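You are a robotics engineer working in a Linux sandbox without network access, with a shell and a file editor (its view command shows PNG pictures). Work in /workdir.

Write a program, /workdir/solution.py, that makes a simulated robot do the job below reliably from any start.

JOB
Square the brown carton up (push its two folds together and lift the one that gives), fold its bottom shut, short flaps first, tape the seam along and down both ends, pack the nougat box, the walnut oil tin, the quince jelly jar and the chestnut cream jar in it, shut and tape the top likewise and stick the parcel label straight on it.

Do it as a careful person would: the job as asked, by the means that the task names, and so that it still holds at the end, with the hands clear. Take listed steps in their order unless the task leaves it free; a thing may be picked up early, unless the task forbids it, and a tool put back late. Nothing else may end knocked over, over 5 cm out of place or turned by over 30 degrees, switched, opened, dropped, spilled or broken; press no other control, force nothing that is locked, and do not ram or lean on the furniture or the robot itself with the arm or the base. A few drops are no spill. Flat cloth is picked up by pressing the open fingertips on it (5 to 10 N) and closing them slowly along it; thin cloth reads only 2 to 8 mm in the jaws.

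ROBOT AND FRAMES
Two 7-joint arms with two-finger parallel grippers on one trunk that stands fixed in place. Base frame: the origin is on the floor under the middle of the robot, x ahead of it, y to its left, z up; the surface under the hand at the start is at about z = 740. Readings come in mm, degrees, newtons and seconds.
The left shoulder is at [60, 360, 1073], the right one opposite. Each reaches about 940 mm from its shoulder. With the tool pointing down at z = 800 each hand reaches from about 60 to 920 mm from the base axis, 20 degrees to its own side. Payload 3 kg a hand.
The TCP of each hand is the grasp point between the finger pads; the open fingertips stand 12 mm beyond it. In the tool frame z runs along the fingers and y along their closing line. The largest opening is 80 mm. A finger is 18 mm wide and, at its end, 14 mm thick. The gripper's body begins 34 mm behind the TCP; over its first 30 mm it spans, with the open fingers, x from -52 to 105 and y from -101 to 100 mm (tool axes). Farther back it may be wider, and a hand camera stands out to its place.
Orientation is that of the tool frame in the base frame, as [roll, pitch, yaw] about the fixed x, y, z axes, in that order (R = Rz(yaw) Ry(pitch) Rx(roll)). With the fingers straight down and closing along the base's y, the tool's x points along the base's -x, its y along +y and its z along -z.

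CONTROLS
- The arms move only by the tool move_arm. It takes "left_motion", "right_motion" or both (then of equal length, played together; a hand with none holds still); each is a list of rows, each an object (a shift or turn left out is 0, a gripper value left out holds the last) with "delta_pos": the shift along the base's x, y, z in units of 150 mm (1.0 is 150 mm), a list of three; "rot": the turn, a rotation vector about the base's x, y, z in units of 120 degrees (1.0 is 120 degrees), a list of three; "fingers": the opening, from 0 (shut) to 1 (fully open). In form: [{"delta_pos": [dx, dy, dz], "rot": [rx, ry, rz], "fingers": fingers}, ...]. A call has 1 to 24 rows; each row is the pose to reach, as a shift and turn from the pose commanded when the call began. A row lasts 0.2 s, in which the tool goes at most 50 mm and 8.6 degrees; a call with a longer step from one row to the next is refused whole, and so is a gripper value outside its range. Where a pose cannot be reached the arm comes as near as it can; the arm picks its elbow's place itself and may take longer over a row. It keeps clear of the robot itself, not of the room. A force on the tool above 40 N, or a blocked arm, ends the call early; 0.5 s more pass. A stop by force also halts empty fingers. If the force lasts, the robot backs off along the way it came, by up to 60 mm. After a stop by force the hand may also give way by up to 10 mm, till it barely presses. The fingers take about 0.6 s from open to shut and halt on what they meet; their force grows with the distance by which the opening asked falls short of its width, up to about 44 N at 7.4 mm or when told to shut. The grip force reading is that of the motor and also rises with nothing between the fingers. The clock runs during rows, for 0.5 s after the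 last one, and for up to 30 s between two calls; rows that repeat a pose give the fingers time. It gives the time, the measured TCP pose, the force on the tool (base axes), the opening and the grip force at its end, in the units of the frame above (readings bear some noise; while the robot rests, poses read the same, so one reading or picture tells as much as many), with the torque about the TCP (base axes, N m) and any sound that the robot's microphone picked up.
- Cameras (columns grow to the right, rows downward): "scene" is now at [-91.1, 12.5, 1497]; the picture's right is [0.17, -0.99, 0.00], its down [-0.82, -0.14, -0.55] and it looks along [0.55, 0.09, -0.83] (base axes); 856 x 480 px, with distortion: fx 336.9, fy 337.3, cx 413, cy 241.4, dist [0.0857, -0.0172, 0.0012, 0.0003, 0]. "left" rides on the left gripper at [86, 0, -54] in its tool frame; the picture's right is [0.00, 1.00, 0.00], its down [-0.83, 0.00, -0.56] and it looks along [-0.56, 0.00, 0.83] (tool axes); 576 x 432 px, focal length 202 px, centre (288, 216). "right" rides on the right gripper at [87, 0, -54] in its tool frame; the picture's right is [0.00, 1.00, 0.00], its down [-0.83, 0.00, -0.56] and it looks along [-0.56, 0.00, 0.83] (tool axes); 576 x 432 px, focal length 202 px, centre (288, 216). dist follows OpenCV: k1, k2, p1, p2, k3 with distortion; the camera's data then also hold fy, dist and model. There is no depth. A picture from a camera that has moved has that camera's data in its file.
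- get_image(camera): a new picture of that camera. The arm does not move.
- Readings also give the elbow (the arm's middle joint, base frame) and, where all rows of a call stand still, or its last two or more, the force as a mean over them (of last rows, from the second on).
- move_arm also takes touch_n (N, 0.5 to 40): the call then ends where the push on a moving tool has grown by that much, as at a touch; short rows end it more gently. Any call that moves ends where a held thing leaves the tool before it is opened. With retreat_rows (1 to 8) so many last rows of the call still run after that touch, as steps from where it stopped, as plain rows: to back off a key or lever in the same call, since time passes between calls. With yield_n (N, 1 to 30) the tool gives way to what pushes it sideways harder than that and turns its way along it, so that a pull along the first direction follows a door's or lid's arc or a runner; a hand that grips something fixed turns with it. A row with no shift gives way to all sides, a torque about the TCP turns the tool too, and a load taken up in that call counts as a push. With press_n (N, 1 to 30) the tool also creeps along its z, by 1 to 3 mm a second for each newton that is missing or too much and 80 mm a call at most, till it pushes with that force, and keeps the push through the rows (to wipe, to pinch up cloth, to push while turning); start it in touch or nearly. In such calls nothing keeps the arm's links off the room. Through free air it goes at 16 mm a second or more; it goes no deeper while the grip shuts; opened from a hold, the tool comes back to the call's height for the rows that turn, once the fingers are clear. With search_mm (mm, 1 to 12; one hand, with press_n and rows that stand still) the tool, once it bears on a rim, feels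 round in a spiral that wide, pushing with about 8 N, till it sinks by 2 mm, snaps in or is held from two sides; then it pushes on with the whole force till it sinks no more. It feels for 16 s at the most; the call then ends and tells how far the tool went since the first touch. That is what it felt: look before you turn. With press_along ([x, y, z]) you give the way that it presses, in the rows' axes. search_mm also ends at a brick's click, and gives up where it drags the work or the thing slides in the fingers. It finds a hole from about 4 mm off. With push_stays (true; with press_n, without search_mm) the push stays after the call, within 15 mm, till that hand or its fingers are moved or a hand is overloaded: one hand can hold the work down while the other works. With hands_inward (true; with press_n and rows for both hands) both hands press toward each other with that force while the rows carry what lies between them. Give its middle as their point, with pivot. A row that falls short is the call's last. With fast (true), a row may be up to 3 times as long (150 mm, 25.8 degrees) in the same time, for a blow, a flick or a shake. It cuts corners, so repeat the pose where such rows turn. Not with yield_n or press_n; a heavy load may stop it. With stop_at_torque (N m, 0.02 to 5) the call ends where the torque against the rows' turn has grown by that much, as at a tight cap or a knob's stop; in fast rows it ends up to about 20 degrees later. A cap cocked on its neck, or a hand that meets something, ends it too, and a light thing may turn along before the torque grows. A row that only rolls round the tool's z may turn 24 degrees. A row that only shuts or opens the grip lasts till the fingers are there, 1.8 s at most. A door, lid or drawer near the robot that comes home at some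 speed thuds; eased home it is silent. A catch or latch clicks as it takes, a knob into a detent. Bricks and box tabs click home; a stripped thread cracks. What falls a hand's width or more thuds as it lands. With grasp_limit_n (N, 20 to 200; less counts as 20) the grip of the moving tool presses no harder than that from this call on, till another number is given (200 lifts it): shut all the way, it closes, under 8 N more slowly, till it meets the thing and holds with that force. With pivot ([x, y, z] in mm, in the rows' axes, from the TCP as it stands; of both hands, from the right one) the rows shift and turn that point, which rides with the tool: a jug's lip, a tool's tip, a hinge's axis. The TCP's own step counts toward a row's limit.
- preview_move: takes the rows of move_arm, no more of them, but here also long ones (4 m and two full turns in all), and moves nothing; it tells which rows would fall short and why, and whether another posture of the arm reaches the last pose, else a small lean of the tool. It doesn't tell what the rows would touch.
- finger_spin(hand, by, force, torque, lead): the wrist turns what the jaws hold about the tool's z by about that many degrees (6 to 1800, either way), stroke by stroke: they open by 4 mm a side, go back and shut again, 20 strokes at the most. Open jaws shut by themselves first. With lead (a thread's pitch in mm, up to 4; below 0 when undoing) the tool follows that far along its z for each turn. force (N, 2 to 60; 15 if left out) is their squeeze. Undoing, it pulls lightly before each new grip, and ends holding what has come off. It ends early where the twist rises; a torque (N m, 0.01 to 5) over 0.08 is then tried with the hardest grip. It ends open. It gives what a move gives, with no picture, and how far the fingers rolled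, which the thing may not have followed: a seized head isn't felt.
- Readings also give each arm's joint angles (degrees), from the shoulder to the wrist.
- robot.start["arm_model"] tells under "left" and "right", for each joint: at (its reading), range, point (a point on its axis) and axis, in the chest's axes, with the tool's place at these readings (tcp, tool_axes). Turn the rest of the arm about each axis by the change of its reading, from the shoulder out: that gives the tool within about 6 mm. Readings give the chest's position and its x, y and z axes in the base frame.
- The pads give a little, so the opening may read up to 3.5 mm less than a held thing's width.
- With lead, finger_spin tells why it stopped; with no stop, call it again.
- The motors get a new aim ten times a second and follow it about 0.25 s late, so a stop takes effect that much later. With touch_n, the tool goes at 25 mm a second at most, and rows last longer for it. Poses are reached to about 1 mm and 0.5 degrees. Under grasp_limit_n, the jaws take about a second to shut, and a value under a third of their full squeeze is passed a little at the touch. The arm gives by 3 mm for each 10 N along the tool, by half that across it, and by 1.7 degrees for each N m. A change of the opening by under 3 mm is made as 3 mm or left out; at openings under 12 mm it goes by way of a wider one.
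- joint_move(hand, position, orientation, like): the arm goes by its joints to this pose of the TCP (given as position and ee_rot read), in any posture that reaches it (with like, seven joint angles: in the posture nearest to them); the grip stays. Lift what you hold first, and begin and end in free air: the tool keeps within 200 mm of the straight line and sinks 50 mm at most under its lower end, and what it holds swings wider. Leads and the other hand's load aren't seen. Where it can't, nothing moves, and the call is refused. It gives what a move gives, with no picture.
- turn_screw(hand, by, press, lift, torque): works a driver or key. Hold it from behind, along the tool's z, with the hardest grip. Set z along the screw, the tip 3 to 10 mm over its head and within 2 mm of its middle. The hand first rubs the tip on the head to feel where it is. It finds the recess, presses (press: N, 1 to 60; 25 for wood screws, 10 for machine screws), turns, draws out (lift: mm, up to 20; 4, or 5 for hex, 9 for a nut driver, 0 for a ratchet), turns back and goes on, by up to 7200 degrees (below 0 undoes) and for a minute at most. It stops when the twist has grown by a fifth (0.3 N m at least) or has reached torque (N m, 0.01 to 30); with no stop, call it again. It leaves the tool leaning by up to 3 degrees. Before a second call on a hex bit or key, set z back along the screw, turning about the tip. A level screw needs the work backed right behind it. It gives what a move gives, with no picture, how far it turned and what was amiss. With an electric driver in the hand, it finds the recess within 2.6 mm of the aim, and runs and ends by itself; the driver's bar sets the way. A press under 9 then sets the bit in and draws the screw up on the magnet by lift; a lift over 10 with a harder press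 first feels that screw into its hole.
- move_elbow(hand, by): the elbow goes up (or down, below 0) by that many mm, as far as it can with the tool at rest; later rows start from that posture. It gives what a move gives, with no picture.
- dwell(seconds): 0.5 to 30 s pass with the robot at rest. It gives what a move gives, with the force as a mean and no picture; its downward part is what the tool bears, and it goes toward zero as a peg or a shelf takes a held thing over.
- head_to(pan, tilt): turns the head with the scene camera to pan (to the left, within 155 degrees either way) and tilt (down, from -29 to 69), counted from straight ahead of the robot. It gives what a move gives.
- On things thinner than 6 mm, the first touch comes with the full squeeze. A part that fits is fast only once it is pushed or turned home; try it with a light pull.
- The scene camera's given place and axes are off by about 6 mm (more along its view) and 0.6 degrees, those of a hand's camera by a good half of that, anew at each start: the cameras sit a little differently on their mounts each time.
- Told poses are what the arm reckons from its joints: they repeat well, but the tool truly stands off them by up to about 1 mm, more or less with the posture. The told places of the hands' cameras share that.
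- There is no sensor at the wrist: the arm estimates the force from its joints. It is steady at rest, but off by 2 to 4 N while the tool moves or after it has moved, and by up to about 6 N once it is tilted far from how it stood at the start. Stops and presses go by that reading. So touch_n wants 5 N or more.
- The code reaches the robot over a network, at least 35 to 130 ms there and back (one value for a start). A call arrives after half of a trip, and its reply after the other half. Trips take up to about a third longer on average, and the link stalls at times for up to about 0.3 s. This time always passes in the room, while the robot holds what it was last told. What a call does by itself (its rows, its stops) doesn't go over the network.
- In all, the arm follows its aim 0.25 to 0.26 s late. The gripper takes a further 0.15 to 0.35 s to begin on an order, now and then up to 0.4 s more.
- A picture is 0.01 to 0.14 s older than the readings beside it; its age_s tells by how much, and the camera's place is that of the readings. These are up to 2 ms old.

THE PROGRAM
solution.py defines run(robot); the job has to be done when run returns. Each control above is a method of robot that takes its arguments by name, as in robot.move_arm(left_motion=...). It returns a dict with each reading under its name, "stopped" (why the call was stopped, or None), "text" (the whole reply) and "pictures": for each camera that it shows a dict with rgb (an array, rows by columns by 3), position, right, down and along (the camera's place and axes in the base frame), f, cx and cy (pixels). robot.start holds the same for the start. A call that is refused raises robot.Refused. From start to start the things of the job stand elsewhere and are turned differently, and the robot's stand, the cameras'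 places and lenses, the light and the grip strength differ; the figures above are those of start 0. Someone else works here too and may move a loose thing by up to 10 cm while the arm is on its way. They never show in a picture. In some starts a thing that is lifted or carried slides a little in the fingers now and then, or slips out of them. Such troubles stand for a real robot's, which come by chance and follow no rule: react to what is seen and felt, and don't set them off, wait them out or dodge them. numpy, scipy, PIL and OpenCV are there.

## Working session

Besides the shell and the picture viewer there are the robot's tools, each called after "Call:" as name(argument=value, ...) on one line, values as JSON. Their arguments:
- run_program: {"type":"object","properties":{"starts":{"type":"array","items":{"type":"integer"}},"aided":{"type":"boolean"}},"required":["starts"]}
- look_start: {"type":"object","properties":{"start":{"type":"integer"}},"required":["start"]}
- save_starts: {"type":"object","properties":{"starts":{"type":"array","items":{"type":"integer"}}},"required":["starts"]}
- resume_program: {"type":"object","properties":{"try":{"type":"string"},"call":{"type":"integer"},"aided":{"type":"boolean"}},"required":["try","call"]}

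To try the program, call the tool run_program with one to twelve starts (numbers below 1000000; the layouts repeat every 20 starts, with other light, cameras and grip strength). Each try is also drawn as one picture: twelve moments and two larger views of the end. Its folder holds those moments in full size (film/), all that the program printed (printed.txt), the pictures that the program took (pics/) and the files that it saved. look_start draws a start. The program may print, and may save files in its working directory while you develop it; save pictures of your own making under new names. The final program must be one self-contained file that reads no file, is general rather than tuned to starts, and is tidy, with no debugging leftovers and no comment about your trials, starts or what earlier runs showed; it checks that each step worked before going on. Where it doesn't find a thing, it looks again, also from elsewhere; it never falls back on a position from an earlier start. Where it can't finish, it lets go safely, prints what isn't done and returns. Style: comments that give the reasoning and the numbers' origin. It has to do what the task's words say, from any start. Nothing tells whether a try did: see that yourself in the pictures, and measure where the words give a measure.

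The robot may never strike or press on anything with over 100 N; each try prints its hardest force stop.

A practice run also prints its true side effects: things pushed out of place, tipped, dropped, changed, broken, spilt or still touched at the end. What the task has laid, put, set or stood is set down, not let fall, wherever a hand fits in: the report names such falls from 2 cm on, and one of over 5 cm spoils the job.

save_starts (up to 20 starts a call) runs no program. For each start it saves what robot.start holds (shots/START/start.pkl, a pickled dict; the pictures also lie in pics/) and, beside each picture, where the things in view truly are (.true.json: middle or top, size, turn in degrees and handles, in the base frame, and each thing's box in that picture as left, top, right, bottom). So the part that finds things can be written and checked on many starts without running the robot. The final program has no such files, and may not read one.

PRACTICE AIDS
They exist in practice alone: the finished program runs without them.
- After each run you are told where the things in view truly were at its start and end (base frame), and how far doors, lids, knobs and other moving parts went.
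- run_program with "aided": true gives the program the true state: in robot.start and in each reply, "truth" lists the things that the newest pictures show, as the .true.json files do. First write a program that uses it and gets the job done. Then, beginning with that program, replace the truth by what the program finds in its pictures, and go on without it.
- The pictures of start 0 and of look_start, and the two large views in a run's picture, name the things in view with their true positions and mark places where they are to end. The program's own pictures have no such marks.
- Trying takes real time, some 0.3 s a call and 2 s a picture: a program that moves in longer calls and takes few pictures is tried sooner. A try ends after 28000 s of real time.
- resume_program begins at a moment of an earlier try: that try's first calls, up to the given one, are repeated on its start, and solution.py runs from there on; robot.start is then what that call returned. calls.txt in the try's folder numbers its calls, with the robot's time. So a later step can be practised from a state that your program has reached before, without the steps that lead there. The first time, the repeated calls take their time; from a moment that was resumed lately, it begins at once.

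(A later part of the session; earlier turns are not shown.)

Call:
run_program(starts=[1,2,6,12], aided=true)

```text
start 1: the program ran to its end; ended at 348 s after 192 calls; force stops 0; side effects: none; picture: runs/120_start1/film.png
truly, at the start (base frame, mm): brown carton middle [409.0, -202.0, 742.0], turned -98.0 degrees; nougat box middle [369.0, 122.0, 757.0], turned 90.0 degrees; brown carton inside top [365.0, -196.0, 818.0], turned -98.0 degrees; walnut oil tin middle [412.0, -15.0, 773.0], turned 83.0 degrees; quince jelly jar middle [268.0, 227.0, 771.0], turned 79.0 degrees; chestnut cream jar middle [279.0, 25.0, 771.0], turned -78.0 degrees; parcel label middle [446.0, 129.0, 815.0], turned -78.0 degrees; leaflet middle [663.0, -262.0, 873.0], turned -104.0 degrees; label feeder middle [484.0, 137.0, 777.0], turned -78.0 degrees; brown carton back top flap middle [477.0, -363.0, 751.0], turned to 0.0 degrees (shut 90.0, open 0.0); brown carton front top flap middle [497.0, -215.0, 742.0], turned to 0.0 degrees (shut 90.0, open 0.0); brown carton back wall middle [389.0, -351.0, 751.0], turned to 178.0 degrees (shut 90.0, open 0.0); brown carton left top flap middle [498.0, -179.0, 748.0], turned to 0.0 degrees (shut 90.0, open 0.0); brown carton left wall middle [414.0, -168.0, 748.0], turned to 2.0 degrees (shut 90.0, open 0.0); red tape gun middle [401.0, -617.0, 769.0], turned 13.0 degrees; brown carton back bottom flap middle [301.0, -338.0, 751.0], turned to 0.0 degrees (shut 90.0, open 0.0)
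truly, at the end (base frame, mm): brown carton middle [409.0, -202.0, 742.0], turned -98.0 degrees; nougat box middle [369.0, 122.0, 757.0], turned 90.0 degrees; brown carton inside top [365.0, -196.0, 818.0], turned -98.0 degrees; walnut oil tin middle [400.0, -20.0, 773.0], turned -140.0 degrees; quince jelly jar middle [268.0, 227.0, 771.0], turned 79.0 degrees; chestnut cream jar middle [280.0, 66.0, 771.0], turned -78.0 degrees; parcel label middle [446.0, 129.0, 815.0], turned -78.0 degrees; label feeder middle [484.0, 137.0, 777.0], turned -78.0 degrees; brown carton back wall middle [389.0, -351.0, 751.0], turned to 178.0 degrees (shut 90.0, open 0.0); brown carton left wall middle [414.0, -168.0, 748.0], turned to 2.0 degrees (shut 90.0, open 0.0); brown carton back bottom flap middle [301.0, -338.0, 751.0], turned to 0.0 degrees (shut 90.0, open 0.0); brown carton back top flap middle [477.0, -363.0, 751.0], turned to 0.0 degrees (shut 90.0, open 0.0); leaflet middle [663.0, -262.0, 873.0], turned -104.0 degrees; brown carton front bottom flap middle [321.0, -190.0, 742.0], turned to 0.0 degrees (shut 90.0, open 0.0); brown carton front top flap middle [497.0, -215.0, 742.0], turned to 0.0 degrees (shut 90.0, open 0.0); brown carton left bottom flap middle [330.0, -156.0, 748.0], turned to 0.0 degrees (shut 90.0, open 0.0)
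truly, parts that move: brown carton back top flap turns from 90 (shut) to 0 (open) degrees: 0 at the start, 0 to 0 on the way, 0 at the end; brown carton front top flap turns from 90 (shut) to 0 (open) degrees: 0 at the start, 0 to 0 on the way, 0 at the end; brown carton back wall turns from 90 (shut) to 0 (open) degrees: 178 at the start, 178 to 178 on the way, 178 at the end; brown carton left top flap turns from 90 (shut) to 0 (open) degrees: 0 at the start, 0 to 0 on the way, 0 at the end; brown carton left wall turns from 90 (shut) to 0 (open) degrees: 2 at the start, 2 to 2 on the way, 2 at the end; brown carton back bottom flap turns from 90 (shut) to 0 (open) degrees: 0 at the start, 0 to 0 on the way, 0 at the end; brown carton right wall turns from 90 (shut) to 0 (open) degrees: 2 at the start, 2 to 2 on the way, 2 at the end; brown carton front bottom flap turns from 90 (shut) to 0 (open) degrees: 0 at the start, 0 to 0 on the way, 0 at the end

start 2: the program ran to its end; ended at 373 s after 187 calls; force stops 0; side effects: none; picture: runs/120_start2/film.png
truly, at the start (base frame, mm): nougat box middle [454.0, 354.0, 757.0], turned 41.0 degrees; brown carton inside top [341.0, -136.0, 818.0], turned -69.0 degrees; walnut oil tin middle [437.0, 119.0, 773.0], turned 15.0 degrees; quince jelly jar middle [351.0, 124.0, 771.0], turned 138.0 degrees; chestnut cream jar middle [348.0, 247.0, 771.0], turned -177.0 degrees; parcel label middle [564.0, 139.0, 815.0], turned -75.0 degrees; leaflet middle [814.0, -179.0, 873.0], turned -87.0 degrees; label feeder middle [601.0, 149.0, 777.0], turned -75.0 degrees; brown carton back top flap middle [519.0, -228.0, 751.0], turned to 0.0 degrees (shut 90.0, open 0.0); brown carton front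 top flap middle [465.0, -88.0, 742.0], turned to 0.0 degrees (shut 90.0, open 0.0); brown carton back wall middle [436.0, -260.0, 751.0], turned to 178.0 degrees (shut 90.0, open 0.0); brown carton left top flap middle [449.0, -57.0, 748.0], turned to 0.0 degrees (shut 90.0, open 0.0); red tape gun middle [475.0, -437.0, 769.0], turned 16.0 degrees; brown carton left wall middle [370.0, -87.0, 748.0], turned to 2.0 degrees (shut 90.0, open 0.0); brown carton back bottom flap middle [353.0, -292.0, 751.0], turned to 0.0 degrees (shut 90.0, open 0.0); brown carton front bottom flap middle [300.0, -152.0, 742.0], turned to 0.0 degrees (shut 90.0, open 0.0)
truly, at the end (base frame, mm): brown carton middle [383.0, -120.0, 742.0], turned -69.0 degrees; nougat box middle [454.0, 354.0, 757.0], turned 41.0 degrees; brown carton inside top [341.0, -136.0, 818.0], turned -69.0 degrees; walnut oil tin middle [580.0, 9.0, 773.0], turned 30.0 degrees; quince jelly jar middle [351.0, 124.0, 771.0], turned 138.0 degrees; chestnut cream jar middle [348.0, 247.0, 771.0], turned -177.0 degrees; parcel label middle [564.0, 139.0, 815.0], turned -75.0 degrees; brown carton back top flap middle [519.0, -228.0, 751.0], turned to 0.0 degrees (shut 90.0, open 0.0); label feeder middle [601.0, 149.0, 777.0], turned -75.0 degrees; brown carton back wall middle [436.0, -260.0, 751.0], turned to 178.0 degrees (shut 90.0, open 0.0); brown carton back bottom flap middle [353.0, -292.0, 751.0], turned to 0.0 degrees (shut 90.0, open 0.0); brown carton front top flap middle [465.0, -88.0, 742.0], turned to 0.0 degrees (shut 90.0, open 0.0); brown carton left top flap middle [449.0, -57.0, 748.0], turned to 0.0 degrees (shut 90.0, open 0.0); leaflet middle [814.0, -179.0, 873.0], turned -87.0 degrees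; brown carton left wall middle [370.0, -87.0, 748.0], turned to 2.0 degrees (shut 90.0, open 0.0); brown carton front bottom flap middle [300.0, -152.0, 742.0], turned to 0.0 degrees (shut 90.0, open 0.0)
truly, parts that move: brown carton back top flap turns from 90 (shut) to 0 (open) degrees: 0 at the start, 0 to 0 on the way, 0 at the end; brown carton front top flap turns from 90 (shut) to 0 (open) degrees: 0 at the start, 0 to 0 on the way, 0 at the end; brown carton back wall turns from 90 (shut) to 0 (open) degrees: 178 at the start, 178 to 178 on the way, 178 at the end; brown carton left top flap turns from 90 (shut) to 0 (open) degrees: 0 at the start, 0 to 0 on the way, 0 at the end; brown carton left wall turns from 90 (shut) to 0 (open) degrees: 2 at the start, 2 to 2 on the way, 2 at the end; brown carton back bottom flap turns from 90 (shut) to 0 (open) degrees: 0 at the start, 0 to 0 on the way, 0 at the end; brown carton front bottom flap turns from 90 (shut) to 0 (open) degrees: 0 at the start, 0 to 0 on the way, 0 at the end; brown carton left bottom flap turns from 90 (shut) to 0 (open) degrees: 0 at the start, 0 to 0 on the way, 0 at the end

start 6: the program ran to its end; ended at 158 s after 83 calls; force stops 0; side effects: none; picture: runs/120_start6/film.png
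truly, at the start (base frame, mm): brown carton middle [485.0, -125.0, 742.0], turned -90.0 degrees; nougat box middle [549.0, 222.0, 757.0], turned -14.0 degrees; brown carton inside top [440.0, -125.0, 818.0], turned -90.0 degrees; walnut oil tin middle [487.0, 105.0, 773.0], turned -118.0 degrees; quince jelly jar middle [373.0, 29.0, 771.0], turned -16.0 degrees; chestnut cream jar middle [436.0, 193.0, 771.0], turned 61.0 degrees; parcel label middle [593.0, 110.0, 815.0], turned -90.0 degrees; brown carton back top flap middle [574.0, -275.0, 751.0], turned to 0.0 degrees (shut 90.0, open 0.0); brown carton back wall middle [485.0, -275.0, 751.0], turned to 178.0 degrees (shut 90.0, open 0.0); label feeder middle [631.0, 110.0, 777.0], turned -90.0 degrees; leaflet middle [834.0, -200.0, 873.0], turned -90.0 degrees; brown carton front top flap middle [574.0, -125.0, 742.0], turned to 0.0 degrees (shut 90.0, open 0.0); brown carton left top flap middle [570.0, -90.0, 748.0], turned to 0.0 degrees (shut 90.0, open 0.0); brown carton back bottom flap middle [396.0, -275.0, 751.0], turned to 0.0 degrees (shut 90.0, open 0.0); brown carton left wall middle [485.0, -90.0, 748.0], turned to 2.0 degrees (shut 90.0, open 0.0); red tape gun middle [514.0, -526.0, 769.0], turned 10.0 degrees
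truly, at the end (base frame, mm): brown carton middle [485.0, -125.0, 742.0], turned -90.0 degrees; nougat box middle [549.0, 222.0, 757.0], turned -14.0 degrees; brown carton inside top [440.0, -125.0, 818.0], turned -90.0 degrees; walnut oil tin middle [487.0, 105.0, 773.0], turned -118.0 degrees; quince jelly jar middle [373.0, 29.0, 771.0], turned -16.0 degrees; chestnut cream jar middle [436.0, 193.0, 771.0], turned 61.0 degrees; parcel label middle [593.0, 110.0, 815.0], turned -90.0 degrees; red tape gun middle [458.0, -771.0, 769.0], turned -165.0 degrees
truly, parts that move: brown carton back top flap turns from 90 (shut) to 0 (open) degrees: 0 at the start, 0 to 0 on the way, 0 at the end; brown carton back wall turns from 90 (shut) to 0 (open) degrees: 178 at the start, 178 to 178 on the way, 178 at the end; brown carton front top flap turns from 90 (shut) to 0 (open) degrees: 0 at the start, 0 to 0 on the way, 0 at the end; brown carton left top flap turns from 90 (shut) to 0 (open) degrees: 0 at the start, 0 to 0 on the way, 0 at the end; brown carton back bottom flap turns from 90 (shut) to 0 (open) degrees: 0 at the start, 0 to 0 on the way, 0 at the end; brown carton left wall turns from 90 (shut) to 0 (open) degrees: 2 at the start, 2 to 2 on the way, 2 at the end; brown carton right wall turns from 90 (shut) to 0 (open) degrees: 2 at the start, 2 to 2 on the way, 2 at the end; brown carton front bottom flap turns from 90 (shut) to 0 (open) degrees: 0 at the start, 0 to 0 on the way, 0 at the end

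start 12: the program ran to its end; ended at 275 s after 140 calls; force stops 0; side effects: none; picture: runs/120_start12/film.png
truly, at the start (base frame, mm): brown carton middle [356.0, -67.0, 742.0], turned -91.0 degrees; nougat box middle [301.0, 184.0, 757.0], turned 35.0 degrees; brown carton inside top [312.0, -66.0, 818.0], turned -91.0 degrees; walnut oil tin middle [491.0, 358.0, 773.0], turned 97.0 degrees; quince jelly jar middle [284.0, 272.0, 771.0], turned -173.0 degrees; chestnut cream jar middle [343.0, 407.0, 771.0], turned -53.0 degrees; parcel label middle [393.0, 175.0, 815.0], turned -95.0 degrees; brown carton left top flap middle [442.0, -33.0, 748.0], turned to 0.0 degrees (shut 90.0, open 0.0); brown carton front top flap middle [445.0, -68.0, 742.0], turned to 0.0 degrees (shut 90.0, open 0.0); label feeder middle [431.0, 171.0, 777.0], turned -95.0 degrees; leaflet middle [806.0, 18.0, 873.0], turned -94.0 degrees; brown carton left wall middle [357.0, -32.0, 748.0], turned to 2.0 degrees (shut 90.0, open 0.0); brown carton back top flap middle [444.0, -218.0, 751.0], turned to 0.0 degrees (shut 90.0, open 0.0); brown carton left bottom flap middle [272.0, -31.0, 748.0], turned to 0.0 degrees (shut 90.0, open 0.0); brown carton back wall middle [355.0, -217.0, 751.0], turned to 178.0 degrees (shut 90.0, open 0.0); brown carton front bottom flap middle [267.0, -66.0, 742.0], turned to 0.0 degrees (shut 90.0, open 0.0)
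truly, at the end (base frame, mm): brown carton middle [356.0, -67.0, 742.0], turned -91.0 degrees; nougat box middle [301.0, 184.0, 757.0], turned 35.0 degrees; brown carton inside top [312.0, -66.0, 818.0], turned -91.0 degrees; walnut oil tin middle [540.0, 40.0, 773.0], turned -165.0 degrees; quince jelly jar middle [284.0, 272.0, 771.0], turned -173.0 degrees; chestnut cream jar middle [343.0, 407.0, 771.0], turned -53.0 degrees; parcel label middle [393.0, 175.0, 815.0], turned -95.0 degrees; label feeder middle [431.0, 171.0, 777.0], turned -95.0 degrees; brown carton back top flap middle [444.0, -218.0, 751.0], turned to 0.0 degrees (shut 90.0, open 0.0); brown carton back wall middle [355.0, -217.0, 751.0], turned to 178.0 degrees (shut 90.0, open 0.0); brown carton front top flap middle [445.0, -68.0, 742.0], turned to 0.0 degrees (shut 90.0, open 0.0); brown carton left top flap middle [442.0, -33.0, 748.0], turned to 0.0 degrees (shut 90.0, open 0.0); brown carton back bottom flap middle [266.0, -216.0, 751.0], turned to 0.0 degrees (shut 90.0, open 0.0); brown carton left wall middle [357.0, -32.0, 748.0], turned to 2.0 degrees (shut 90.0, open 0.0)
truly, parts that move: brown carton left top flap turns from 90 (shut) to 0 (open) degrees: 0 at the start, 0 to 0 on the way, 0 at the end; brown carton front top flap turns from 90 (shut) to 0 (open) degrees: 0 at the start, 0 to 0 on the way, 0 at the end; brown carton left wall turns from 90 (shut) to 0 (open) degrees: 2 at the start, 2 to 2 on the way, 2 at the end; brown carton back top flap turns from 90 (shut) to 0 (open) degrees: 0 at the start, 0 to 0 on the way, 0 at the end; brown carton left bottom flap turns from 90 (shut) to 0 (open) degrees: 0 at the start, 0 to 0 on the way, 0 at the end; brown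 carton back wall turns from 90 (shut) to 0 (open) degrees: 178 at the start, 178 to 178 on the way, 178 at the end; brown carton front bottom flap turns from 90 (shut) to 0 (open) degrees: 0 at the start, 0 to 0 on the way, 0 at the end; brown carton back bottom flap turns from 90 (shut) to 0 (open) degrees: 0 at the start, 0 to 0 on the way, 0 at the end
```

```bash
cd /workdir; for d in runs/120*; do echo $d; grep -hE "FELL|SEEN|TROUBLE|FAILED|aside|slide|Trace|Error|best" $d/log.txt | cut -c1-150; done; dev/final; wc -l solution.py; awk 'length>120' solution.py | wc -l
```

```text
runs/120_start1
  aside walnut oil tin
  best 2 20
  aside chestnut cream jar
  best 1 15
  best 1 13
  best 2 19
FELL 74.0 [441.0, 327.0, 758.0] 150.0 90 [740.0, 776.0] #157
SEEN 2 [443.6 328. ] 60 true [441.0, 327.0, 758.0] 150.0 90 #165
  aside walnut oil tin
  best 40 6
SEEN 0 [401.3 -19.7] 221 true [400.0, -20.0, 773.0] -140.0 0 #192
runs/120_start12
  best 5 14
  best 2 17
FELL 74.0 [586.0, -61.0, 758.0] 124.0 90 [740.0, 776.0] #105
SEEN 2 [587.6 -60.8] 35 true [586.0, -61.0, 758.0] 124.0 90 #113
  aside walnut oil tin
  best 40 6
SEEN 0 [540.4  39.7] 195 true [540.0, 40.0, 773.0] -165.0 0 #140
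runs/120_start2
  best 1 13
  best 1 17
FELL 74.0 [388.0, 154.0, 766.0] 142.0 90 [740.0, 792.0] #104
SEEN 1 [390.3 154. ] -39 true [388.0, 154.0, 766.0] 142.0 90 #112
  aside walnut oil tin
  best 0 0
  best 0 0
  best 1 19
  slide [ 169.7 -164.     0. ]
TROUBLE the walnut oil tin is not as it seemed
SEEN 1 [389.5 153.7] -38 true [388.0, 154.0, 766.0] 142.0 90 #131
  aside walnut oil tin
  best 0 0
  best 0 0
  best 1 19
  slide [ 170.5 -163.7    0. ]
SEEN 1 [559.7  -9.3] -39 true [559.0, -9.0, 766.0] 142.0 90 #159
  aside walnut oil tin
  best 40 6
SEEN 0 [580.3  10.2] 32 true [580.0, 9.0, 773.0] 30.0 0 #187
runs/120_start6
  best 1 15
  best 1 17
FAILED walnut oil tin something is in the way of the left hand
2291 lines; long: []
2290 solution.py
0
```

```bash
cd /workdir; cp solution.py dev/clean_121.py; cp -r src dev/src_121; python3 - <<'E'
import ast,builtins,symtable
s=open('solution.py').read(); g={}; exec(compile(s,'s','exec'),g)
def walk(t):
    for x in t.get_symbols():
        if x.is_global() and x.is_referenced() and x.get_name() not in g and not hasattr(builtins,x.get_name()): print('undefined',x.get_name(),t.get_name())
    for c in t.get_children(): walk(c)
walk(symtable.symtable(s,'s','exec')); print('checked')
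E
grep -nE "note\(|truth|KNOWN|open\(|pickle|versus" solution.py | head; pgrep -af "dry" | head -3
```

```text
undefined name top
undefined kind top
undefined r top
undefined z top
undefined b top
undefined R top
undefined height top
checked
```

Call:
run_program(starts=[201,192,180,182,183,184,186,187,188,189])

```text
start 201: the program ran to its end; ended at 2175 s after 1201 calls; force stops 0; side effects: none; picture: runs/121_start201/film.png
truly, at the start (base frame, mm): brown carton middle [409.0, -202.0, 742.0], turned -98.0 degrees; nougat box middle [369.0, 122.0, 757.0], turned 90.0 degrees; brown carton inside top [365.0, -196.0, 818.0], turned -98.0 degrees; walnut oil tin middle [412.0, -15.0, 773.0], turned 83.0 degrees; quince jelly jar middle [268.0, 227.0, 771.0], turned 79.0 degrees; chestnut cream jar middle [279.0, 25.0, 771.0], turned -78.0 degrees; parcel label middle [446.0, 129.0, 815.0], turned -78.0 degrees; label feeder middle [484.0, 137.0, 777.0], turned -78.0 degrees; leaflet middle [663.0, -262.0, 873.0], turned -104.0 degrees; brown carton back top flap middle [477.0, -363.0, 751.0], turned to 0.0 degrees (shut 90.0, open 0.0); brown carton back wall middle [389.0, -351.0, 751.0], turned to 178.0 degrees (shut 90.0, open 0.0); brown carton front top flap middle [497.0, -215.0, 742.0], turned to 0.0 degrees (shut 90.0, open 0.0); brown carton left top flap middle [498.0, -179.0, 748.0], turned to 0.0 degrees (shut 90.0, open 0.0); brown carton left wall middle [414.0, -168.0, 748.0], turned to 2.0 degrees (shut 90.0, open 0.0); brown carton back bottom flap middle [301.0, -338.0, 751.0], turned to 0.0 degrees (shut 90.0, open 0.0); red tape gun middle [401.0, -617.0, 769.0], turned 13.0 degrees
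truly, at the end (base frame, mm): brown carton middle [415.0, -72.0, 792.0], turned -55.0 degrees; parcel label middle [321.0, -136.0, 845.0], turned -146.0 degrees; red tape gun middle [399.0, -618.0, 769.0], turned 13.0 degrees
truly, parts that move: brown carton back top flap turns from 90 (shut) to 0 (open) degrees: 0 at the start, -97.8 to 90.1 on the way, 90 at the end; brown carton back wall turns from 90 (shut) to 0 (open) degrees: 178 at the start, 47.5 to 178 on the way, 90.3 at the end; brown carton front top flap turns from 90 (shut) to 0 (open) degrees: 0 at the start, -91.9 to 90.2 on the way, 90 at the end; brown carton left top flap turns from 90 (shut) to 0 (open) degrees: 0 at the start, -16.8 to 110.2 on the way, 89.7 at the end; brown carton left wall turns from 90 (shut) to 0 (open) degrees: 2 at the start, 2 to 132.5 on the way, 89.7 at the end; brown carton back bottom flap turns from 90 (shut) to 0 (open) degrees: 0 at the start, -4.7 to 90.3 on the way, 90 at the end; brown carton right wall turns from 90 (shut) to 0 (open) degrees: 2 at the start, 2 to 132.5 on the way, 89.7 at the end; brown carton front bottom flap turns from 90 (shut) to 0 (open) degrees: 0 at the start, -1.4 to 90.3 on the way, 90 at the end

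start 192: the program ran to its end; ended at 2183 s after 1155 calls; force stops 0; side effects: none; picture: runs/121_start192/film.png
truly, at the start (base frame, mm): nougat box middle [301.0, 184.0, 757.0], turned 35.0 degrees; brown carton inside top [312.0, -66.0, 818.0], turned -91.0 degrees; walnut oil tin middle [491.0, 358.0, 773.0], turned 97.0 degrees; quince jelly jar middle [284.0, 272.0, 771.0], turned -173.0 degrees; chestnut cream jar middle [343.0, 407.0, 771.0], turned -53.0 degrees; parcel label middle [393.0, 175.0, 815.0], turned -95.0 degrees; brown carton left top flap middle [442.0, -33.0, 748.0], turned to 0.0 degrees (shut 90.0, open 0.0); brown carton front top flap middle [445.0, -68.0, 742.0], turned to 0.0 degrees (shut 90.0, open 0.0); brown carton left wall middle [357.0, -32.0, 748.0], turned to 2.0 degrees (shut 90.0, open 0.0); label feeder middle [431.0, 171.0, 777.0], turned -95.0 degrees; brown carton back top flap middle [444.0, -218.0, 751.0], turned to 0.0 degrees (shut 90.0, open 0.0); brown carton left bottom flap middle [272.0, -31.0, 748.0], turned to 0.0 degrees (shut 90.0, open 0.0); brown carton back wall middle [355.0, -217.0, 751.0], turned to 178.0 degrees (shut 90.0, open 0.0); brown carton front bottom flap middle [267.0, -66.0, 742.0], turned to 0.0 degrees (shut 90.0, open 0.0); leaflet middle [806.0, 18.0, 873.0], turned -94.0 degrees; brown carton back bottom flap middle [266.0, -216.0, 751.0], turned to 0.0 degrees (shut 90.0, open 0.0)
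truly, at the end (base frame, mm): brown carton middle [537.0, -138.0, 792.0], turned -55.0 degrees; parcel label middle [441.0, -199.0, 845.0], turned -146.0 degrees; red tape gun middle [445.0, -456.0, 769.0], turned 15.0 degrees
truly, parts that move: brown carton left top flap turns from 90 (shut) to 0 (open) degrees: 0 at the start, -15.3 to 109.6 on the way, 89.7 at the end; brown carton front top flap turns from 90 (shut) to 0 (open) degrees: 0 at the start, -93.9 to 90 on the way, 89.9 at the end; brown carton left wall turns from 90 (shut) to 0 (open) degrees: 2 at the start, 2 to 131.6 on the way, 89.7 at the end; brown carton back top flap turns from 90 (shut) to 0 (open) degrees: 0 at the start, -97.9 to 90 on the way, 90 at the end; brown carton left bottom flap turns from 90 (shut) to 0 (open) degrees: 0 at the start, 0 to 109.4 on the way, 89.7 at the end; brown carton back wall turns from 90 (shut) to 0 (open) degrees: 178 at the start, 48.4 to 178 on the way, 90.3 at the end; brown carton front bottom flap turns from 90 (shut) to 0 (open) degrees: 0 at the start, -1.4 to 90.2 on the way, 90 at the end; brown carton back bottom flap turns from 90 (shut) to 0 (open) degrees: 0 at the start, -3 to 90 on the way, 90 at the end

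start 180: the program ran to its end; ended at 2196 s after 1138 calls; force stops 0; side effects: none; picture: runs/121_start180/film.png
truly, at the start (base frame, mm): brown carton middle [420.0, -57.0, 742.0], turned -92.0 degrees; nougat box middle [260.0, 105.0, 757.0], turned -107.0 degrees; brown carton inside top [376.0, -56.0, 818.0], turned -92.0 degrees; walnut oil tin middle [510.0, 254.0, 773.0], turned -23.0 degrees; quince jelly jar middle [346.0, 102.0, 771.0], turned 167.0 degrees; chestnut cream jar middle [334.0, 205.0, 771.0], turned 157.0 degrees; parcel label middle [468.0, 135.0, 815.0], turned -79.0 degrees; leaflet middle [712.0, -142.0, 873.0], turned -91.0 degrees; brown carton front top flap middle [509.0, -60.0, 742.0], turned to 0.0 degrees (shut 90.0, open 0.0); brown carton back top flap middle [504.0, -210.0, 751.0], turned to 0.0 degrees (shut 90.0, open 0.0); brown carton left top flap middle [506.0, -25.0, 748.0], turned to 0.0 degrees (shut 90.0, open 0.0); brown carton back wall middle [416.0, -207.0, 751.0], turned to 178.0 degrees (shut 90.0, open 0.0); brown carton left wall middle [421.0, -22.0, 748.0], turned to 2.0 degrees (shut 90.0, open 0.0); label feeder middle [506.0, 142.0, 777.0], turned -79.0 degrees; brown carton left bottom flap middle [337.0, -20.0, 748.0], turned to 0.0 degrees (shut 90.0, open 0.0); brown carton front bottom flap middle [332.0, -55.0, 742.0], turned to 0.0 degrees (shut 90.0, open 0.0)
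truly, at the end (base frame, mm): brown carton middle [497.0, -141.0, 792.0], turned -55.0 degrees; parcel label middle [402.0, -204.0, 845.0], turned -145.0 degrees; red tape gun middle [402.0, -414.0, 769.0], turned 13.0 degrees
truly, parts that move: brown carton front top flap turns from 90 (shut) to 0 (open) degrees: 0 at the start, -91.5 to 90 on the way, 89.9 at the end; brown carton back top flap turns from 90 (shut) to 0 (open) degrees: 0 at the start, -96 to 90 on the way, 90 at the end; brown carton left top flap turns from 90 (shut) to 0 (open) degrees: 0 at the start, -16.5 to 109.7 on the way, 89.7 at the end; brown carton back wall turns from 90 (shut) to 0 (open) degrees: 178 at the start, 47.7 to 178 on the way, 90.2 at the end; brown carton left wall turns from 90 (shut) to 0 (open) degrees: 2 at the start, 2 to 132.3 on the way, 89.8 at the end; brown carton left bottom flap turns from 90 (shut) to 0 (open) degrees: 0 at the start, 0 to 109.3 on the way, 89.7 at the end; brown carton front bottom flap turns from 90 (shut) to 0 (open) degrees: 0 at the start, -1.2 to 90 on the way, 90 at the end; brown carton back bottom flap turns from 90 (shut) to 0 (open) degrees: 0 at the start, -4.6 to 90 on the way, 90 at the end

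start 182: the program ran to its end; ended at 2160 s after 1175 calls; force stops 1, the hardest at 40 N; side effects: none; picture: runs/121_start182/film.png
truly, at the start (base frame, mm): brown carton middle [383.0, -120.0, 742.0], turned -69.0 degrees; nougat box middle [454.0, 354.0, 757.0], turned 41.0 degrees; brown carton inside top [341.0, -136.0, 818.0], turned -69.0 degrees; walnut oil tin middle [437.0, 119.0, 773.0], turned 15.0 degrees; quince jelly jar middle [351.0, 124.0, 771.0], turned 138.0 degrees; chestnut cream jar middle [348.0, 247.0, 771.0], turned -177.0 degrees; parcel label middle [564.0, 139.0, 815.0], turned -75.0 degrees; label feeder middle [601.0, 149.0, 777.0], turned -75.0 degrees; brown carton back top flap middle [519.0, -228.0, 751.0], turned to 0.0 degrees (shut 90.0, open 0.0); leaflet middle [814.0, -179.0, 873.0], turned -87.0 degrees; brown carton back wall middle [436.0, -260.0, 751.0], turned to 178.0 degrees (shut 90.0, open 0.0); brown carton front top flap middle [465.0, -88.0, 742.0], turned to 0.0 degrees (shut 90.0, open 0.0); brown carton left top flap middle [449.0, -57.0, 748.0], turned to 0.0 degrees (shut 90.0, open 0.0); red tape gun middle [475.0, -437.0, 769.0], turned 16.0 degrees; brown carton left wall middle [370.0, -87.0, 748.0], turned to 2.0 degrees (shut 90.0, open 0.0); brown carton back bottom flap middle [353.0, -292.0, 751.0], turned to 0.0 degrees (shut 90.0, open 0.0)
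truly, at the end (base frame, mm): brown carton middle [539.0, -140.0, 792.0], turned -54.0 degrees; parcel label middle [445.0, -204.0, 845.0], turned -144.0 degrees; red tape gun middle [475.0, -435.0, 769.0], turned 15.0 degrees
truly, parts that move: brown carton back top flap turns from 90 (shut) to 0 (open) degrees: 0 at the start, -96.8 to 90.1 on the way, 90 at the end; brown carton back wall turns from 90 (shut) to 0 (open) degrees: 178 at the start, 47.9 to 178 on the way, 90.2 at the end; brown carton front top flap turns from 90 (shut) to 0 (open) degrees: 0 at the start, -92.9 to 90.1 on the way, 89.9 at the end; brown carton left top flap turns from 90 (shut) to 0 (open) degrees: 0 at the start, -16.2 to 110.2 on the way, 89.7 at the end; brown carton left wall turns from 90 (shut) to 0 (open) degrees: 2 at the start, 2 to 132.1 on the way, 89.8 at the end; brown carton back bottom flap turns from 90 (shut) to 0 (open) degrees: 0 at the start, -3.6 to 90 on the way, 90 at the end; brown carton front bottom flap turns from 90 (shut) to 0 (open) degrees: 0 at the start, -1.3 to 90 on the way, 90 at the end; brown carton left bottom flap turns from 90 (shut) to 0 (open) degrees: 0 at the start, 0 to 109.7 on the way, 89.7 at the end
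While trying to square the carton up: stopped in row 4 (left hand): the force on the tool passed its limit at 40 N (the readings are from after the stop); the commanded pose is now the measured one
While working with the tape gun: stopped in row 7 (right hand): the held thing left the tool; the commanded pose is now the measured one

start 183: the program ran to its end; ended at 2043 s after 1100 calls; force stops 0; side effects: none; picture: runs/121_start183/film.png
truly, at the start (base frame, mm): brown carton middle [559.0, -110.0, 742.0], turned -111.0 degrees; nougat box middle [510.0, 194.0, 757.0], turned 128.0 degrees; brown carton inside top [518.0, -94.0, 818.0], turned -111.0 degrees; walnut oil tin middle [547.0, 72.0, 773.0], turned -87.0 degrees; quince jelly jar middle [422.0, 58.0, 771.0], turned -117.0 degrees; chestnut cream jar middle [396.0, 141.0, 771.0], turned -4.0 degrees; parcel label middle [637.0, 147.0, 815.0], turned -115.0 degrees; brown carton back wall middle [504.0, -250.0, 751.0], turned to 178.0 degrees (shut 90.0, open 0.0); brown carton back top flap middle [587.0, -282.0, 751.0], turned to 0.0 degrees (shut 90.0, open 0.0); brown carton front top flap middle [642.0, -143.0, 742.0], turned to 0.0 degrees (shut 90.0, open 0.0); brown carton back bottom flap middle [422.0, -217.0, 751.0], turned to 0.0 degrees (shut 90.0, open 0.0); brown carton left wall middle [572.0, -77.0, 748.0], turned to 2.0 degrees (shut 90.0, open 0.0); brown carton left top flap middle [651.0, -108.0, 748.0], turned to 0.0 degrees (shut 90.0, open 0.0); label feeder middle [672.0, 131.0, 777.0], turned -115.0 degrees; brown carton front bottom flap middle [477.0, -78.0, 742.0], turned to 0.0 degrees (shut 90.0, open 0.0); brown carton left bottom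 flap middle [493.0, -46.0, 748.0], turned to 0.0 degrees (shut 90.0, open 0.0)
truly, at the end (base frame, mm): brown carton middle [553.0, -138.0, 792.0], turned -60.0 degrees; parcel label middle [454.0, -193.0, 845.0], turned -151.0 degrees; red tape gun middle [581.0, -508.0, 769.0], turned 1.0 degrees
truly, parts that move: brown carton back wall turns from 90 (shut) to 0 (open) degrees: 178 at the start, 47.8 to 178 on the way, 90.3 at the end; brown carton back top flap turns from 90 (shut) to 0 (open) degrees: 0 at the start, -96.1 to 90 on the way, 90 at the end; brown carton front top flap turns from 90 (shut) to 0 (open) degrees: 0 at the start, -92.2 to 90.1 on the way, 89.9 at the end; brown carton back bottom flap turns from 90 (shut) to 0 (open) degrees: 0 at the start, -4.4 to 90 on the way, 90 at the end; brown carton left wall turns from 90 (shut) to 0 (open) degrees: 2 at the start, 2 to 132.2 on the way, 89.7 at the end; brown carton left top flap turns from 90 (shut) to 0 (open) degrees: 0 at the start, -16.1 to 109.7 on the way, 89.7 at the end; brown carton front bottom flap turns from 90 (shut) to 0 (open) degrees: 0 at the start, -1.5 to 90.1 on the way, 90 at the end; brown carton left bottom flap turns from 90 (shut) to 0 (open) degrees: 0 at the start, -0.1 to 108.8 on the way, 89.7 at the end

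start 184: the program ran to its end; ended at 2267 s after 1212 calls; force stops 1, the hardest at 40 N; side effects: none; picture: runs/121_start184/film.png
truly, at the start (base frame, mm): brown carton middle [385.0, -75.0, 742.0], turned -90.0 degrees; nougat box middle [411.0, 174.0, 757.0], turned -61.0 degrees; brown carton inside top [340.0, -75.0, 818.0], turned -90.0 degrees; walnut oil tin middle [371.0, 79.0, 773.0], turned -101.0 degrees; quince jelly jar middle [264.0, 184.0, 771.0], turned 156.0 degrees; chestnut cream jar middle [355.0, 313.0, 771.0], turned -39.0 degrees; parcel label middle [493.0, 160.0, 815.0], turned -90.0 degrees; leaflet middle [734.0, -150.0, 873.0], turned -90.0 degrees; label feeder middle [531.0, 160.0, 777.0], turned -90.0 degrees; brown carton front top flap middle [474.0, -75.0, 742.0], turned to 0.0 degrees (shut 90.0, open 0.0); brown carton left top flap middle [470.0, -40.0, 748.0], turned to 0.0 degrees (shut 90.0, open 0.0); brown carton back top flap middle [474.0, -225.0, 751.0], turned to 0.0 degrees (shut 90.0, open 0.0); brown carton left wall middle [385.0, -40.0, 748.0], turned to 2.0 degrees (shut 90.0, open 0.0); brown carton back wall middle [385.0, -225.0, 751.0], turned to 178.0 degrees (shut 90.0, open 0.0); brown carton left bottom flap middle [300.0, -40.0, 748.0], turned to 0.0 degrees (shut 90.0, open 0.0); brown carton front bottom flap middle [296.0, -75.0, 742.0], turned to 0.0 degrees (shut 90.0, open 0.0)
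truly, at the end (base frame, mm): brown carton middle [518.0, -141.0, 792.0], turned -55.0 degrees; parcel label middle [424.0, -203.0, 845.0], turned -146.0 degrees; red tape gun middle [412.0, -476.0, 769.0], turned 10.0 degrees
truly, parts that move: brown carton front top flap turns from 90 (shut) to 0 (open) degrees: 0 at the start, -93.3 to 90 on the way, 89.9 at the end; brown carton left top flap turns from 90 (shut) to 0 (open) degrees: 0 at the start, -16.1 to 109.7 on the way, 89.7 at the end; brown carton back top flap turns from 90 (shut) to 0 (open) degrees: 0 at the start, -95.8 to 90 on the way, 90 at the end; brown carton left wall turns from 90 (shut) to 0 (open) degrees: 2 at the start, 2 to 131.8 on the way, 89.8 at the end; brown carton back wall turns from 90 (shut) to 0 (open) degrees: 178 at the start, 48.2 to 178 on the way, 90.2 at the end; brown carton left bottom flap turns from 90 (shut) to 0 (open) degrees: 0 at the start, -0.1 to 108.6 on the way, 89.7 at the end; brown carton front bottom flap turns from 90 (shut) to 0 (open) degrees: 0 at the start, -1.8 to 90.1 on the way, 90 at the end; brown carton back bottom flap turns from 90 (shut) to 0 (open) degrees: 0 at the start, -0.9 to 90.1 on the way, 90 at the end
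While working with the tape gun: stopped in row 8 (right hand): the held thing left the tool; the commanded pose is now the measured one
While trying to pack the nougat box: stopped in row 1 (left hand): the force on the tool passed its limit at 40 N (the readings are from after the stop); the commanded pose is now the measured one

start 186: the program ran to its end; ended at 2107 s after 1125 calls; force stops 0; side effects: none; picture: runs/121_start186/film.png
truly, at the start (base frame, mm): brown carton middle [485.0, -125.0, 742.0], turned -90.0 degrees; nougat box middle [549.0, 222.0, 757.0], turned -14.0 degrees; brown carton inside top [440.0, -125.0, 818.0], turned -90.0 degrees; walnut oil tin middle [487.0, 105.0, 773.0], turned -118.0 degrees; quince jelly jar middle [373.0, 29.0, 771.0], turned -16.0 degrees; chestnut cream jar middle [436.0, 193.0, 771.0], turned 61.0 degrees; parcel label middle [593.0, 110.0, 815.0], turned -90.0 degrees; brown carton back top flap middle [574.0, -275.0, 751.0], turned to 0.0 degrees (shut 90.0, open 0.0); brown carton back wall middle [485.0, -275.0, 751.0], turned to 178.0 degrees (shut 90.0, open 0.0); brown carton back bottom flap middle [396.0, -275.0, 751.0], turned to 0.0 degrees (shut 90.0, open 0.0); label feeder middle [631.0, 110.0, 777.0], turned -90.0 degrees; brown carton front top flap middle [574.0, -125.0, 742.0], turned to 0.0 degrees (shut 90.0, open 0.0); brown carton left top flap middle [570.0, -90.0, 748.0], turned to 0.0 degrees (shut 90.0, open 0.0); brown carton left wall middle [485.0, -90.0, 748.0], turned to 2.0 degrees (shut 90.0, open 0.0); red tape gun middle [514.0, -526.0, 769.0], turned 10.0 degrees; brown carton front bottom flap middle [396.0, -125.0, 742.0], turned to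 0.0 degrees (shut 90.0, open 0.0)
truly, at the end (base frame, mm): brown carton middle [543.0, -147.0, 792.0], turned -60.0 degrees; parcel label middle [444.0, -200.0, 845.0], turned -150.0 degrees; red tape gun middle [515.0, -524.0, 769.0], turned 10.0 degrees
truly, parts that move: brown carton back top flap turns from 90 (shut) to 0 (open) degrees: 0 at the start, -96.7 to 90 on the way, 89.9 at the end; brown carton back wall turns from 90 (shut) to 0 (open) degrees: 178 at the start, 48 to 178 on the way, 90.3 at the end; brown carton back bottom flap turns from 90 (shut) to 0 (open) degrees: 0 at the start, -1.4 to 90 on the way, 90 at the end; brown carton front top flap turns from 90 (shut) to 0 (open) degrees: 0 at the start, -92.8 to 90 on the way, 89.9 at the end; brown carton left top flap turns from 90 (shut) to 0 (open) degrees: 0 at the start, -15.9 to 109.2 on the way, 89.7 at the end; brown carton left wall turns from 90 (shut) to 0 (open) degrees: 2 at the start, 2 to 132 on the way, 89.7 at the end; brown carton front bottom flap turns from 90 (shut) to 0 (open) degrees: 0 at the start, -1.6 to 90.2 on the way, 90 at the end; brown carton right wall turns from 90 (shut) to 0 (open) degrees: 2 at the start, 2 to 132 on the way, 89.7 at the end

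start 187: the program ran to its end; ended at 2366 s after 1240 calls; force stops 0; side effects: none; picture: runs/121_start187/film.png
truly, at the start (base frame, mm): brown carton middle [421.0, -110.0, 742.0], turned -64.0 degrees; nougat box middle [330.0, 257.0, 757.0], turned 119.0 degrees; brown carton inside top [381.0, -130.0, 818.0], turned -64.0 degrees; walnut oil tin middle [427.0, 104.0, 773.0], turned -80.0 degrees; quince jelly jar middle [328.0, 80.0, 771.0], turned 30.0 degrees; chestnut cream jar middle [431.0, 268.0, 771.0], turned 85.0 degrees; parcel label middle [550.0, 133.0, 815.0], turned -82.0 degrees; leaflet middle [792.0, -160.0, 873.0], turned -83.0 degrees; brown carton back top flap middle [567.0, -207.0, 751.0], turned to 0.0 degrees (shut 90.0, open 0.0); brown carton back wall middle [487.0, -245.0, 751.0], turned to 178.0 degrees (shut 90.0, open 0.0); brown carton front top flap middle [501.0, -72.0, 742.0], turned to 0.0 degrees (shut 90.0, open 0.0); label feeder middle [587.0, 139.0, 777.0], turned -82.0 degrees; brown carton left top flap middle [483.0, -42.0, 748.0], turned to 0.0 degrees (shut 90.0, open 0.0); brown carton left wall middle [406.0, -79.0, 748.0], turned to 2.0 degrees (shut 90.0, open 0.0); brown carton back bottom flap middle [407.0, -284.0, 751.0], turned to 0.0 degrees (shut 90.0, open 0.0); brown carton front bottom flap middle [341.0, -149.0, 742.0], turned to 0.0 degrees (shut 90.0, open 0.0)
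truly, at the end (base frame, mm): brown carton middle [524.0, -145.0, 792.0], turned -56.0 degrees; parcel label middle [432.0, -208.0, 845.0], turned -147.0 degrees; red tape gun middle [493.0, -509.0, 769.0], turned 32.0 degrees
truly, parts that move: brown carton back top flap turns from 90 (shut) to 0 (open) degrees: 0 at the start, -96 to 90.1 on the way, 90 at the end; brown carton back wall turns from 90 (shut) to 0 (open) degrees: 178 at the start, 47.8 to 178 on the way, 90.3 at the end; brown carton front top flap turns from 90 (shut) to 0 (open) degrees: 0 at the start, -93.7 to 90.1 on the way, 89.9 at the end; brown carton left top flap turns from 90 (shut) to 0 (open) degrees: 0 at the start, -15.9 to 110.3 on the way, 89.7 at the end; brown carton left wall turns from 90 (shut) to 0 (open) degrees: 2 at the start, 2 to 132.2 on the way, 89.7 at the end; brown carton back bottom flap turns from 90 (shut) to 0 (open) degrees: 0 at the start, -1.8 to 90 on the way, 89.9 at the end; brown carton front bottom flap turns from 90 (shut) to 0 (open) degrees: 0 at the start, -1.5 to 90.1 on the way, 90 at the end; brown carton left bottom flap turns from 90 (shut) to 0 (open) degrees: 0 at the start, -0.1 to 110.2 on the way, 89.7 at the end
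While working with the tape gun: stopped in row 13 (right hand): the held thing left the tool; the commanded pose is now the measured one
While working with the tape gun: stopped in row 6 (right hand): the held thing left the tool; the commanded pose is now the measured one
While trying to pack the nougat box: stopped in row 6 (right hand): the force on the tool changed by as much as was asked; the commanded pose now lies on the row's line, as far along as the tool got
While working with the tape gun: stopped in row 9 (right hand): the held thing left the tool; the commanded pose is now the measured one

start 188: the program ran to its end; ended at 2187 s after 1187 calls; force stops 0; side effects: none; picture: runs/121_start188/film.png
truly, at the start (base frame, mm): brown carton middle [558.0, -106.0, 742.0], turned -74.0 degrees; nougat box middle [417.0, 208.0, 757.0], turned -9.0 degrees; brown carton inside top [515.0, -118.0, 818.0], turned -74.0 degrees; walnut oil tin middle [427.0, 12.0, 773.0], turned -22.0 degrees; quince jelly jar middle [473.0, 93.0, 771.0], turned 105.0 degrees; chestnut cream jar middle [363.0, 110.0, 771.0], turned 141.0 degrees; parcel label middle [587.0, 123.0, 815.0], turned -93.0 degrees; label feeder middle [625.0, 121.0, 777.0], turned -93.0 degrees; brown carton back wall middle [598.0, -250.0, 751.0], turned to 178.0 degrees (shut 90.0, open 0.0); brown carton back bottom flap middle [513.0, -274.0, 751.0], turned to 0.0 degrees (shut 90.0, open 0.0); brown carton back top flap middle [684.0, -226.0, 751.0], turned to 0.0 degrees (shut 90.0, open 0.0); leaflet middle [867.0, -241.0, 873.0], turned -81.0 degrees; brown carton left wall middle [548.0, -72.0, 748.0], turned to 2.0 degrees (shut 90.0, open 0.0); brown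 carton left top flap middle [630.0, -49.0, 748.0], turned to 0.0 degrees (shut 90.0, open 0.0); brown carton front bottom flap middle [472.0, -130.0, 742.0], turned to 0.0 degrees (shut 90.0, open 0.0); brown carton front top flap middle [643.0, -82.0, 742.0], turned to 0.0 degrees (shut 90.0, open 0.0)
truly, at the end (base frame, mm): brown carton middle [539.0, -138.0, 792.0], turned -54.0 degrees; parcel label middle [444.0, -201.0, 845.0], turned -146.0 degrees; red tape gun middle [551.0, -579.0, 769.0], turned 5.0 degrees
truly, parts that move: brown carton back wall turns from 90 (shut) to 0 (open) degrees: 178 at the start, 48.1 to 178 on the way, 90.3 at the end; brown carton back bottom flap turns from 90 (shut) to 0 (open) degrees: 0 at the start, -1.3 to 90 on the way, 89.9 at the end; brown carton back top flap turns from 90 (shut) to 0 (open) degrees: 0 at the start, -94 to 90.1 on the way, 90 at the end; brown carton left wall turns from 90 (shut) to 0 (open) degrees: 2 at the start, 2 to 131.9 on the way, 89.7 at the end; brown carton left top flap turns from 90 (shut) to 0 (open) degrees: 0 at the start, -16.8 to 109.8 on the way, 89.7 at the end; brown carton front bottom flap turns from 90 (shut) to 0 (open) degrees: 0 at the start, -1.5 to 90 on the way, 90 at the end; brown carton front top flap turns from 90 (shut) to 0 (open) degrees: 0 at the start, -91.6 to 90.1 on the way, 89.9 at the end; brown carton left bottom flap turns from 90 (shut) to 0 (open) degrees: 0 at the start, 0 to 104.9 on the way, 89.7 at the end

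start 189: the program ran to its end; ended at 2146 s after 1155 calls; force stops 0; side effects: none; picture: runs/121_start189/film.png
truly, at the start (base frame, mm): brown carton middle [535.0, -125.0, 742.0], turned -90.0 degrees; nougat box middle [557.0, 164.0, 757.0], turned 108.0 degrees; brown carton inside top [490.0, -125.0, 818.0], turned -90.0 degrees; walnut oil tin middle [568.0, 49.0, 773.0], turned 64.0 degrees; quince jelly jar middle [472.0, 117.0, 771.0], turned 51.0 degrees; chestnut cream jar middle [472.0, 238.0, 771.0], turned -177.0 degrees; parcel label middle [643.0, 110.0, 815.0], turned -90.0 degrees; label feeder middle [681.0, 110.0, 777.0], turned -90.0 degrees; brown carton back top flap middle [624.0, -275.0, 751.0], turned to 0.0 degrees (shut 90.0, open 0.0); leaflet middle [884.0, -200.0, 873.0], turned -90.0 degrees; brown carton back wall middle [535.0, -275.0, 751.0], turned to 178.0 degrees (shut 90.0, open 0.0); brown carton front top flap middle [624.0, -125.0, 742.0], turned to 0.0 degrees (shut 90.0, open 0.0); brown carton left top flap middle [620.0, -90.0, 748.0], turned to 0.0 degrees (shut 90.0, open 0.0); brown carton left wall middle [535.0, -90.0, 748.0], turned to 2.0 degrees (shut 90.0, open 0.0); brown carton back bottom flap middle [446.0, -275.0, 751.0], turned to 0.0 degrees (shut 90.0, open 0.0); brown carton front bottom flap middle [446.0, -125.0, 742.0], turned to 0.0 degrees (shut 90.0, open 0.0)
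truly, at the end (base frame, mm): brown carton middle [540.0, -138.0, 792.0], turned -54.0 degrees; parcel label middle [446.0, -202.0, 845.0], turned -144.0 degrees; red tape gun middle [564.0, -526.0, 769.0], turned 10.0 degrees
truly, parts that move: brown carton back top flap turns from 90 (shut) to 0 (open) degrees: 0 at the start, -94.7 to 90 on the way, 89.9 at the end; brown carton back wall turns from 90 (shut) to 0 (open) degrees: 178 at the start, 47.9 to 178 on the way, 90.2 at the end; brown carton front top flap turns from 90 (shut) to 0 (open) degrees: 0 at the start, -91.4 to 90 on the way, 89.8 at the end; brown carton left top flap turns from 90 (shut) to 0 (open) degrees: 0 at the start, -16.5 to 110.2 on the way, 89.7 at the end; brown carton left wall turns from 90 (shut) to 0 (open) degrees: 2 at the start, 2 to 132.1 on the way, 89.8 at the end; brown carton back bottom flap turns from 90 (shut) to 0 (open) degrees: 0 at the start, -1.7 to 90 on the way, 90 at the end; brown carton front bottom flap turns from 90 (shut) to 0 (open) degrees: 0 at the start, -1.2 to 90.1 on the way, 90 at the end; brown carton right wall turns from 90 (shut) to 0 (open) degrees: 2 at the start, 2 to 132.1 on the way, 89.8 at the end
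```

```bash
cd /workdir; cmp solution.py dev/clean_121.py && cmp solution.py runs/121_start201/solution.py && echo same; for k in end pack bottom; do Y=-220 H=190 python3 dev/check.py 121 $k >/dev/null; cp v/a.png v/c121_$k.png; done; for d in runs/121*; do echo "== $d"; cat $d/printed.txt | cut -c1-130; done; grep -niE "start [0-9]|trial|debug|earlier run|TODO" solution.py
```

```text
same
== runs/121_start180
== runs/121_start182
While trying to square the carton up: stopped in row 4 (left hand): the force on the tool passed its limit at 40 N (the readings a
While working with the tape gun: stopped in row 7 (right hand): the held thing left the tool; the commanded pose is now the measur
== runs/121_start183
== runs/121_start184
While working with the tape gun: stopped in row 8 (right hand): the held thing left the tool; the commanded pose is now the measur
While trying to pack the nougat box: stopped in row 1 (left hand): the force on the tool passed its limit at 40 N (the readings ar
== runs/121_start186
== runs/121_start187
While working with the tape gun: stopped in row 13 (right hand): the held thing left the tool; the commanded pose is now the measu
While working with the tape gun: stopped in row 6 (right hand): the held thing left the tool; the commanded pose is now the measur
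While trying to pack the nougat box: stopped in row 6 (right hand): the force on the tool changed by as much as was asked; the com
While working with the tape gun: stopped in row 9 (right hand): the held thing left the tool; the commanded pose is now the measur
== runs/121_start188
== runs/121_start189
== runs/121_start192
== runs/121_start201
```

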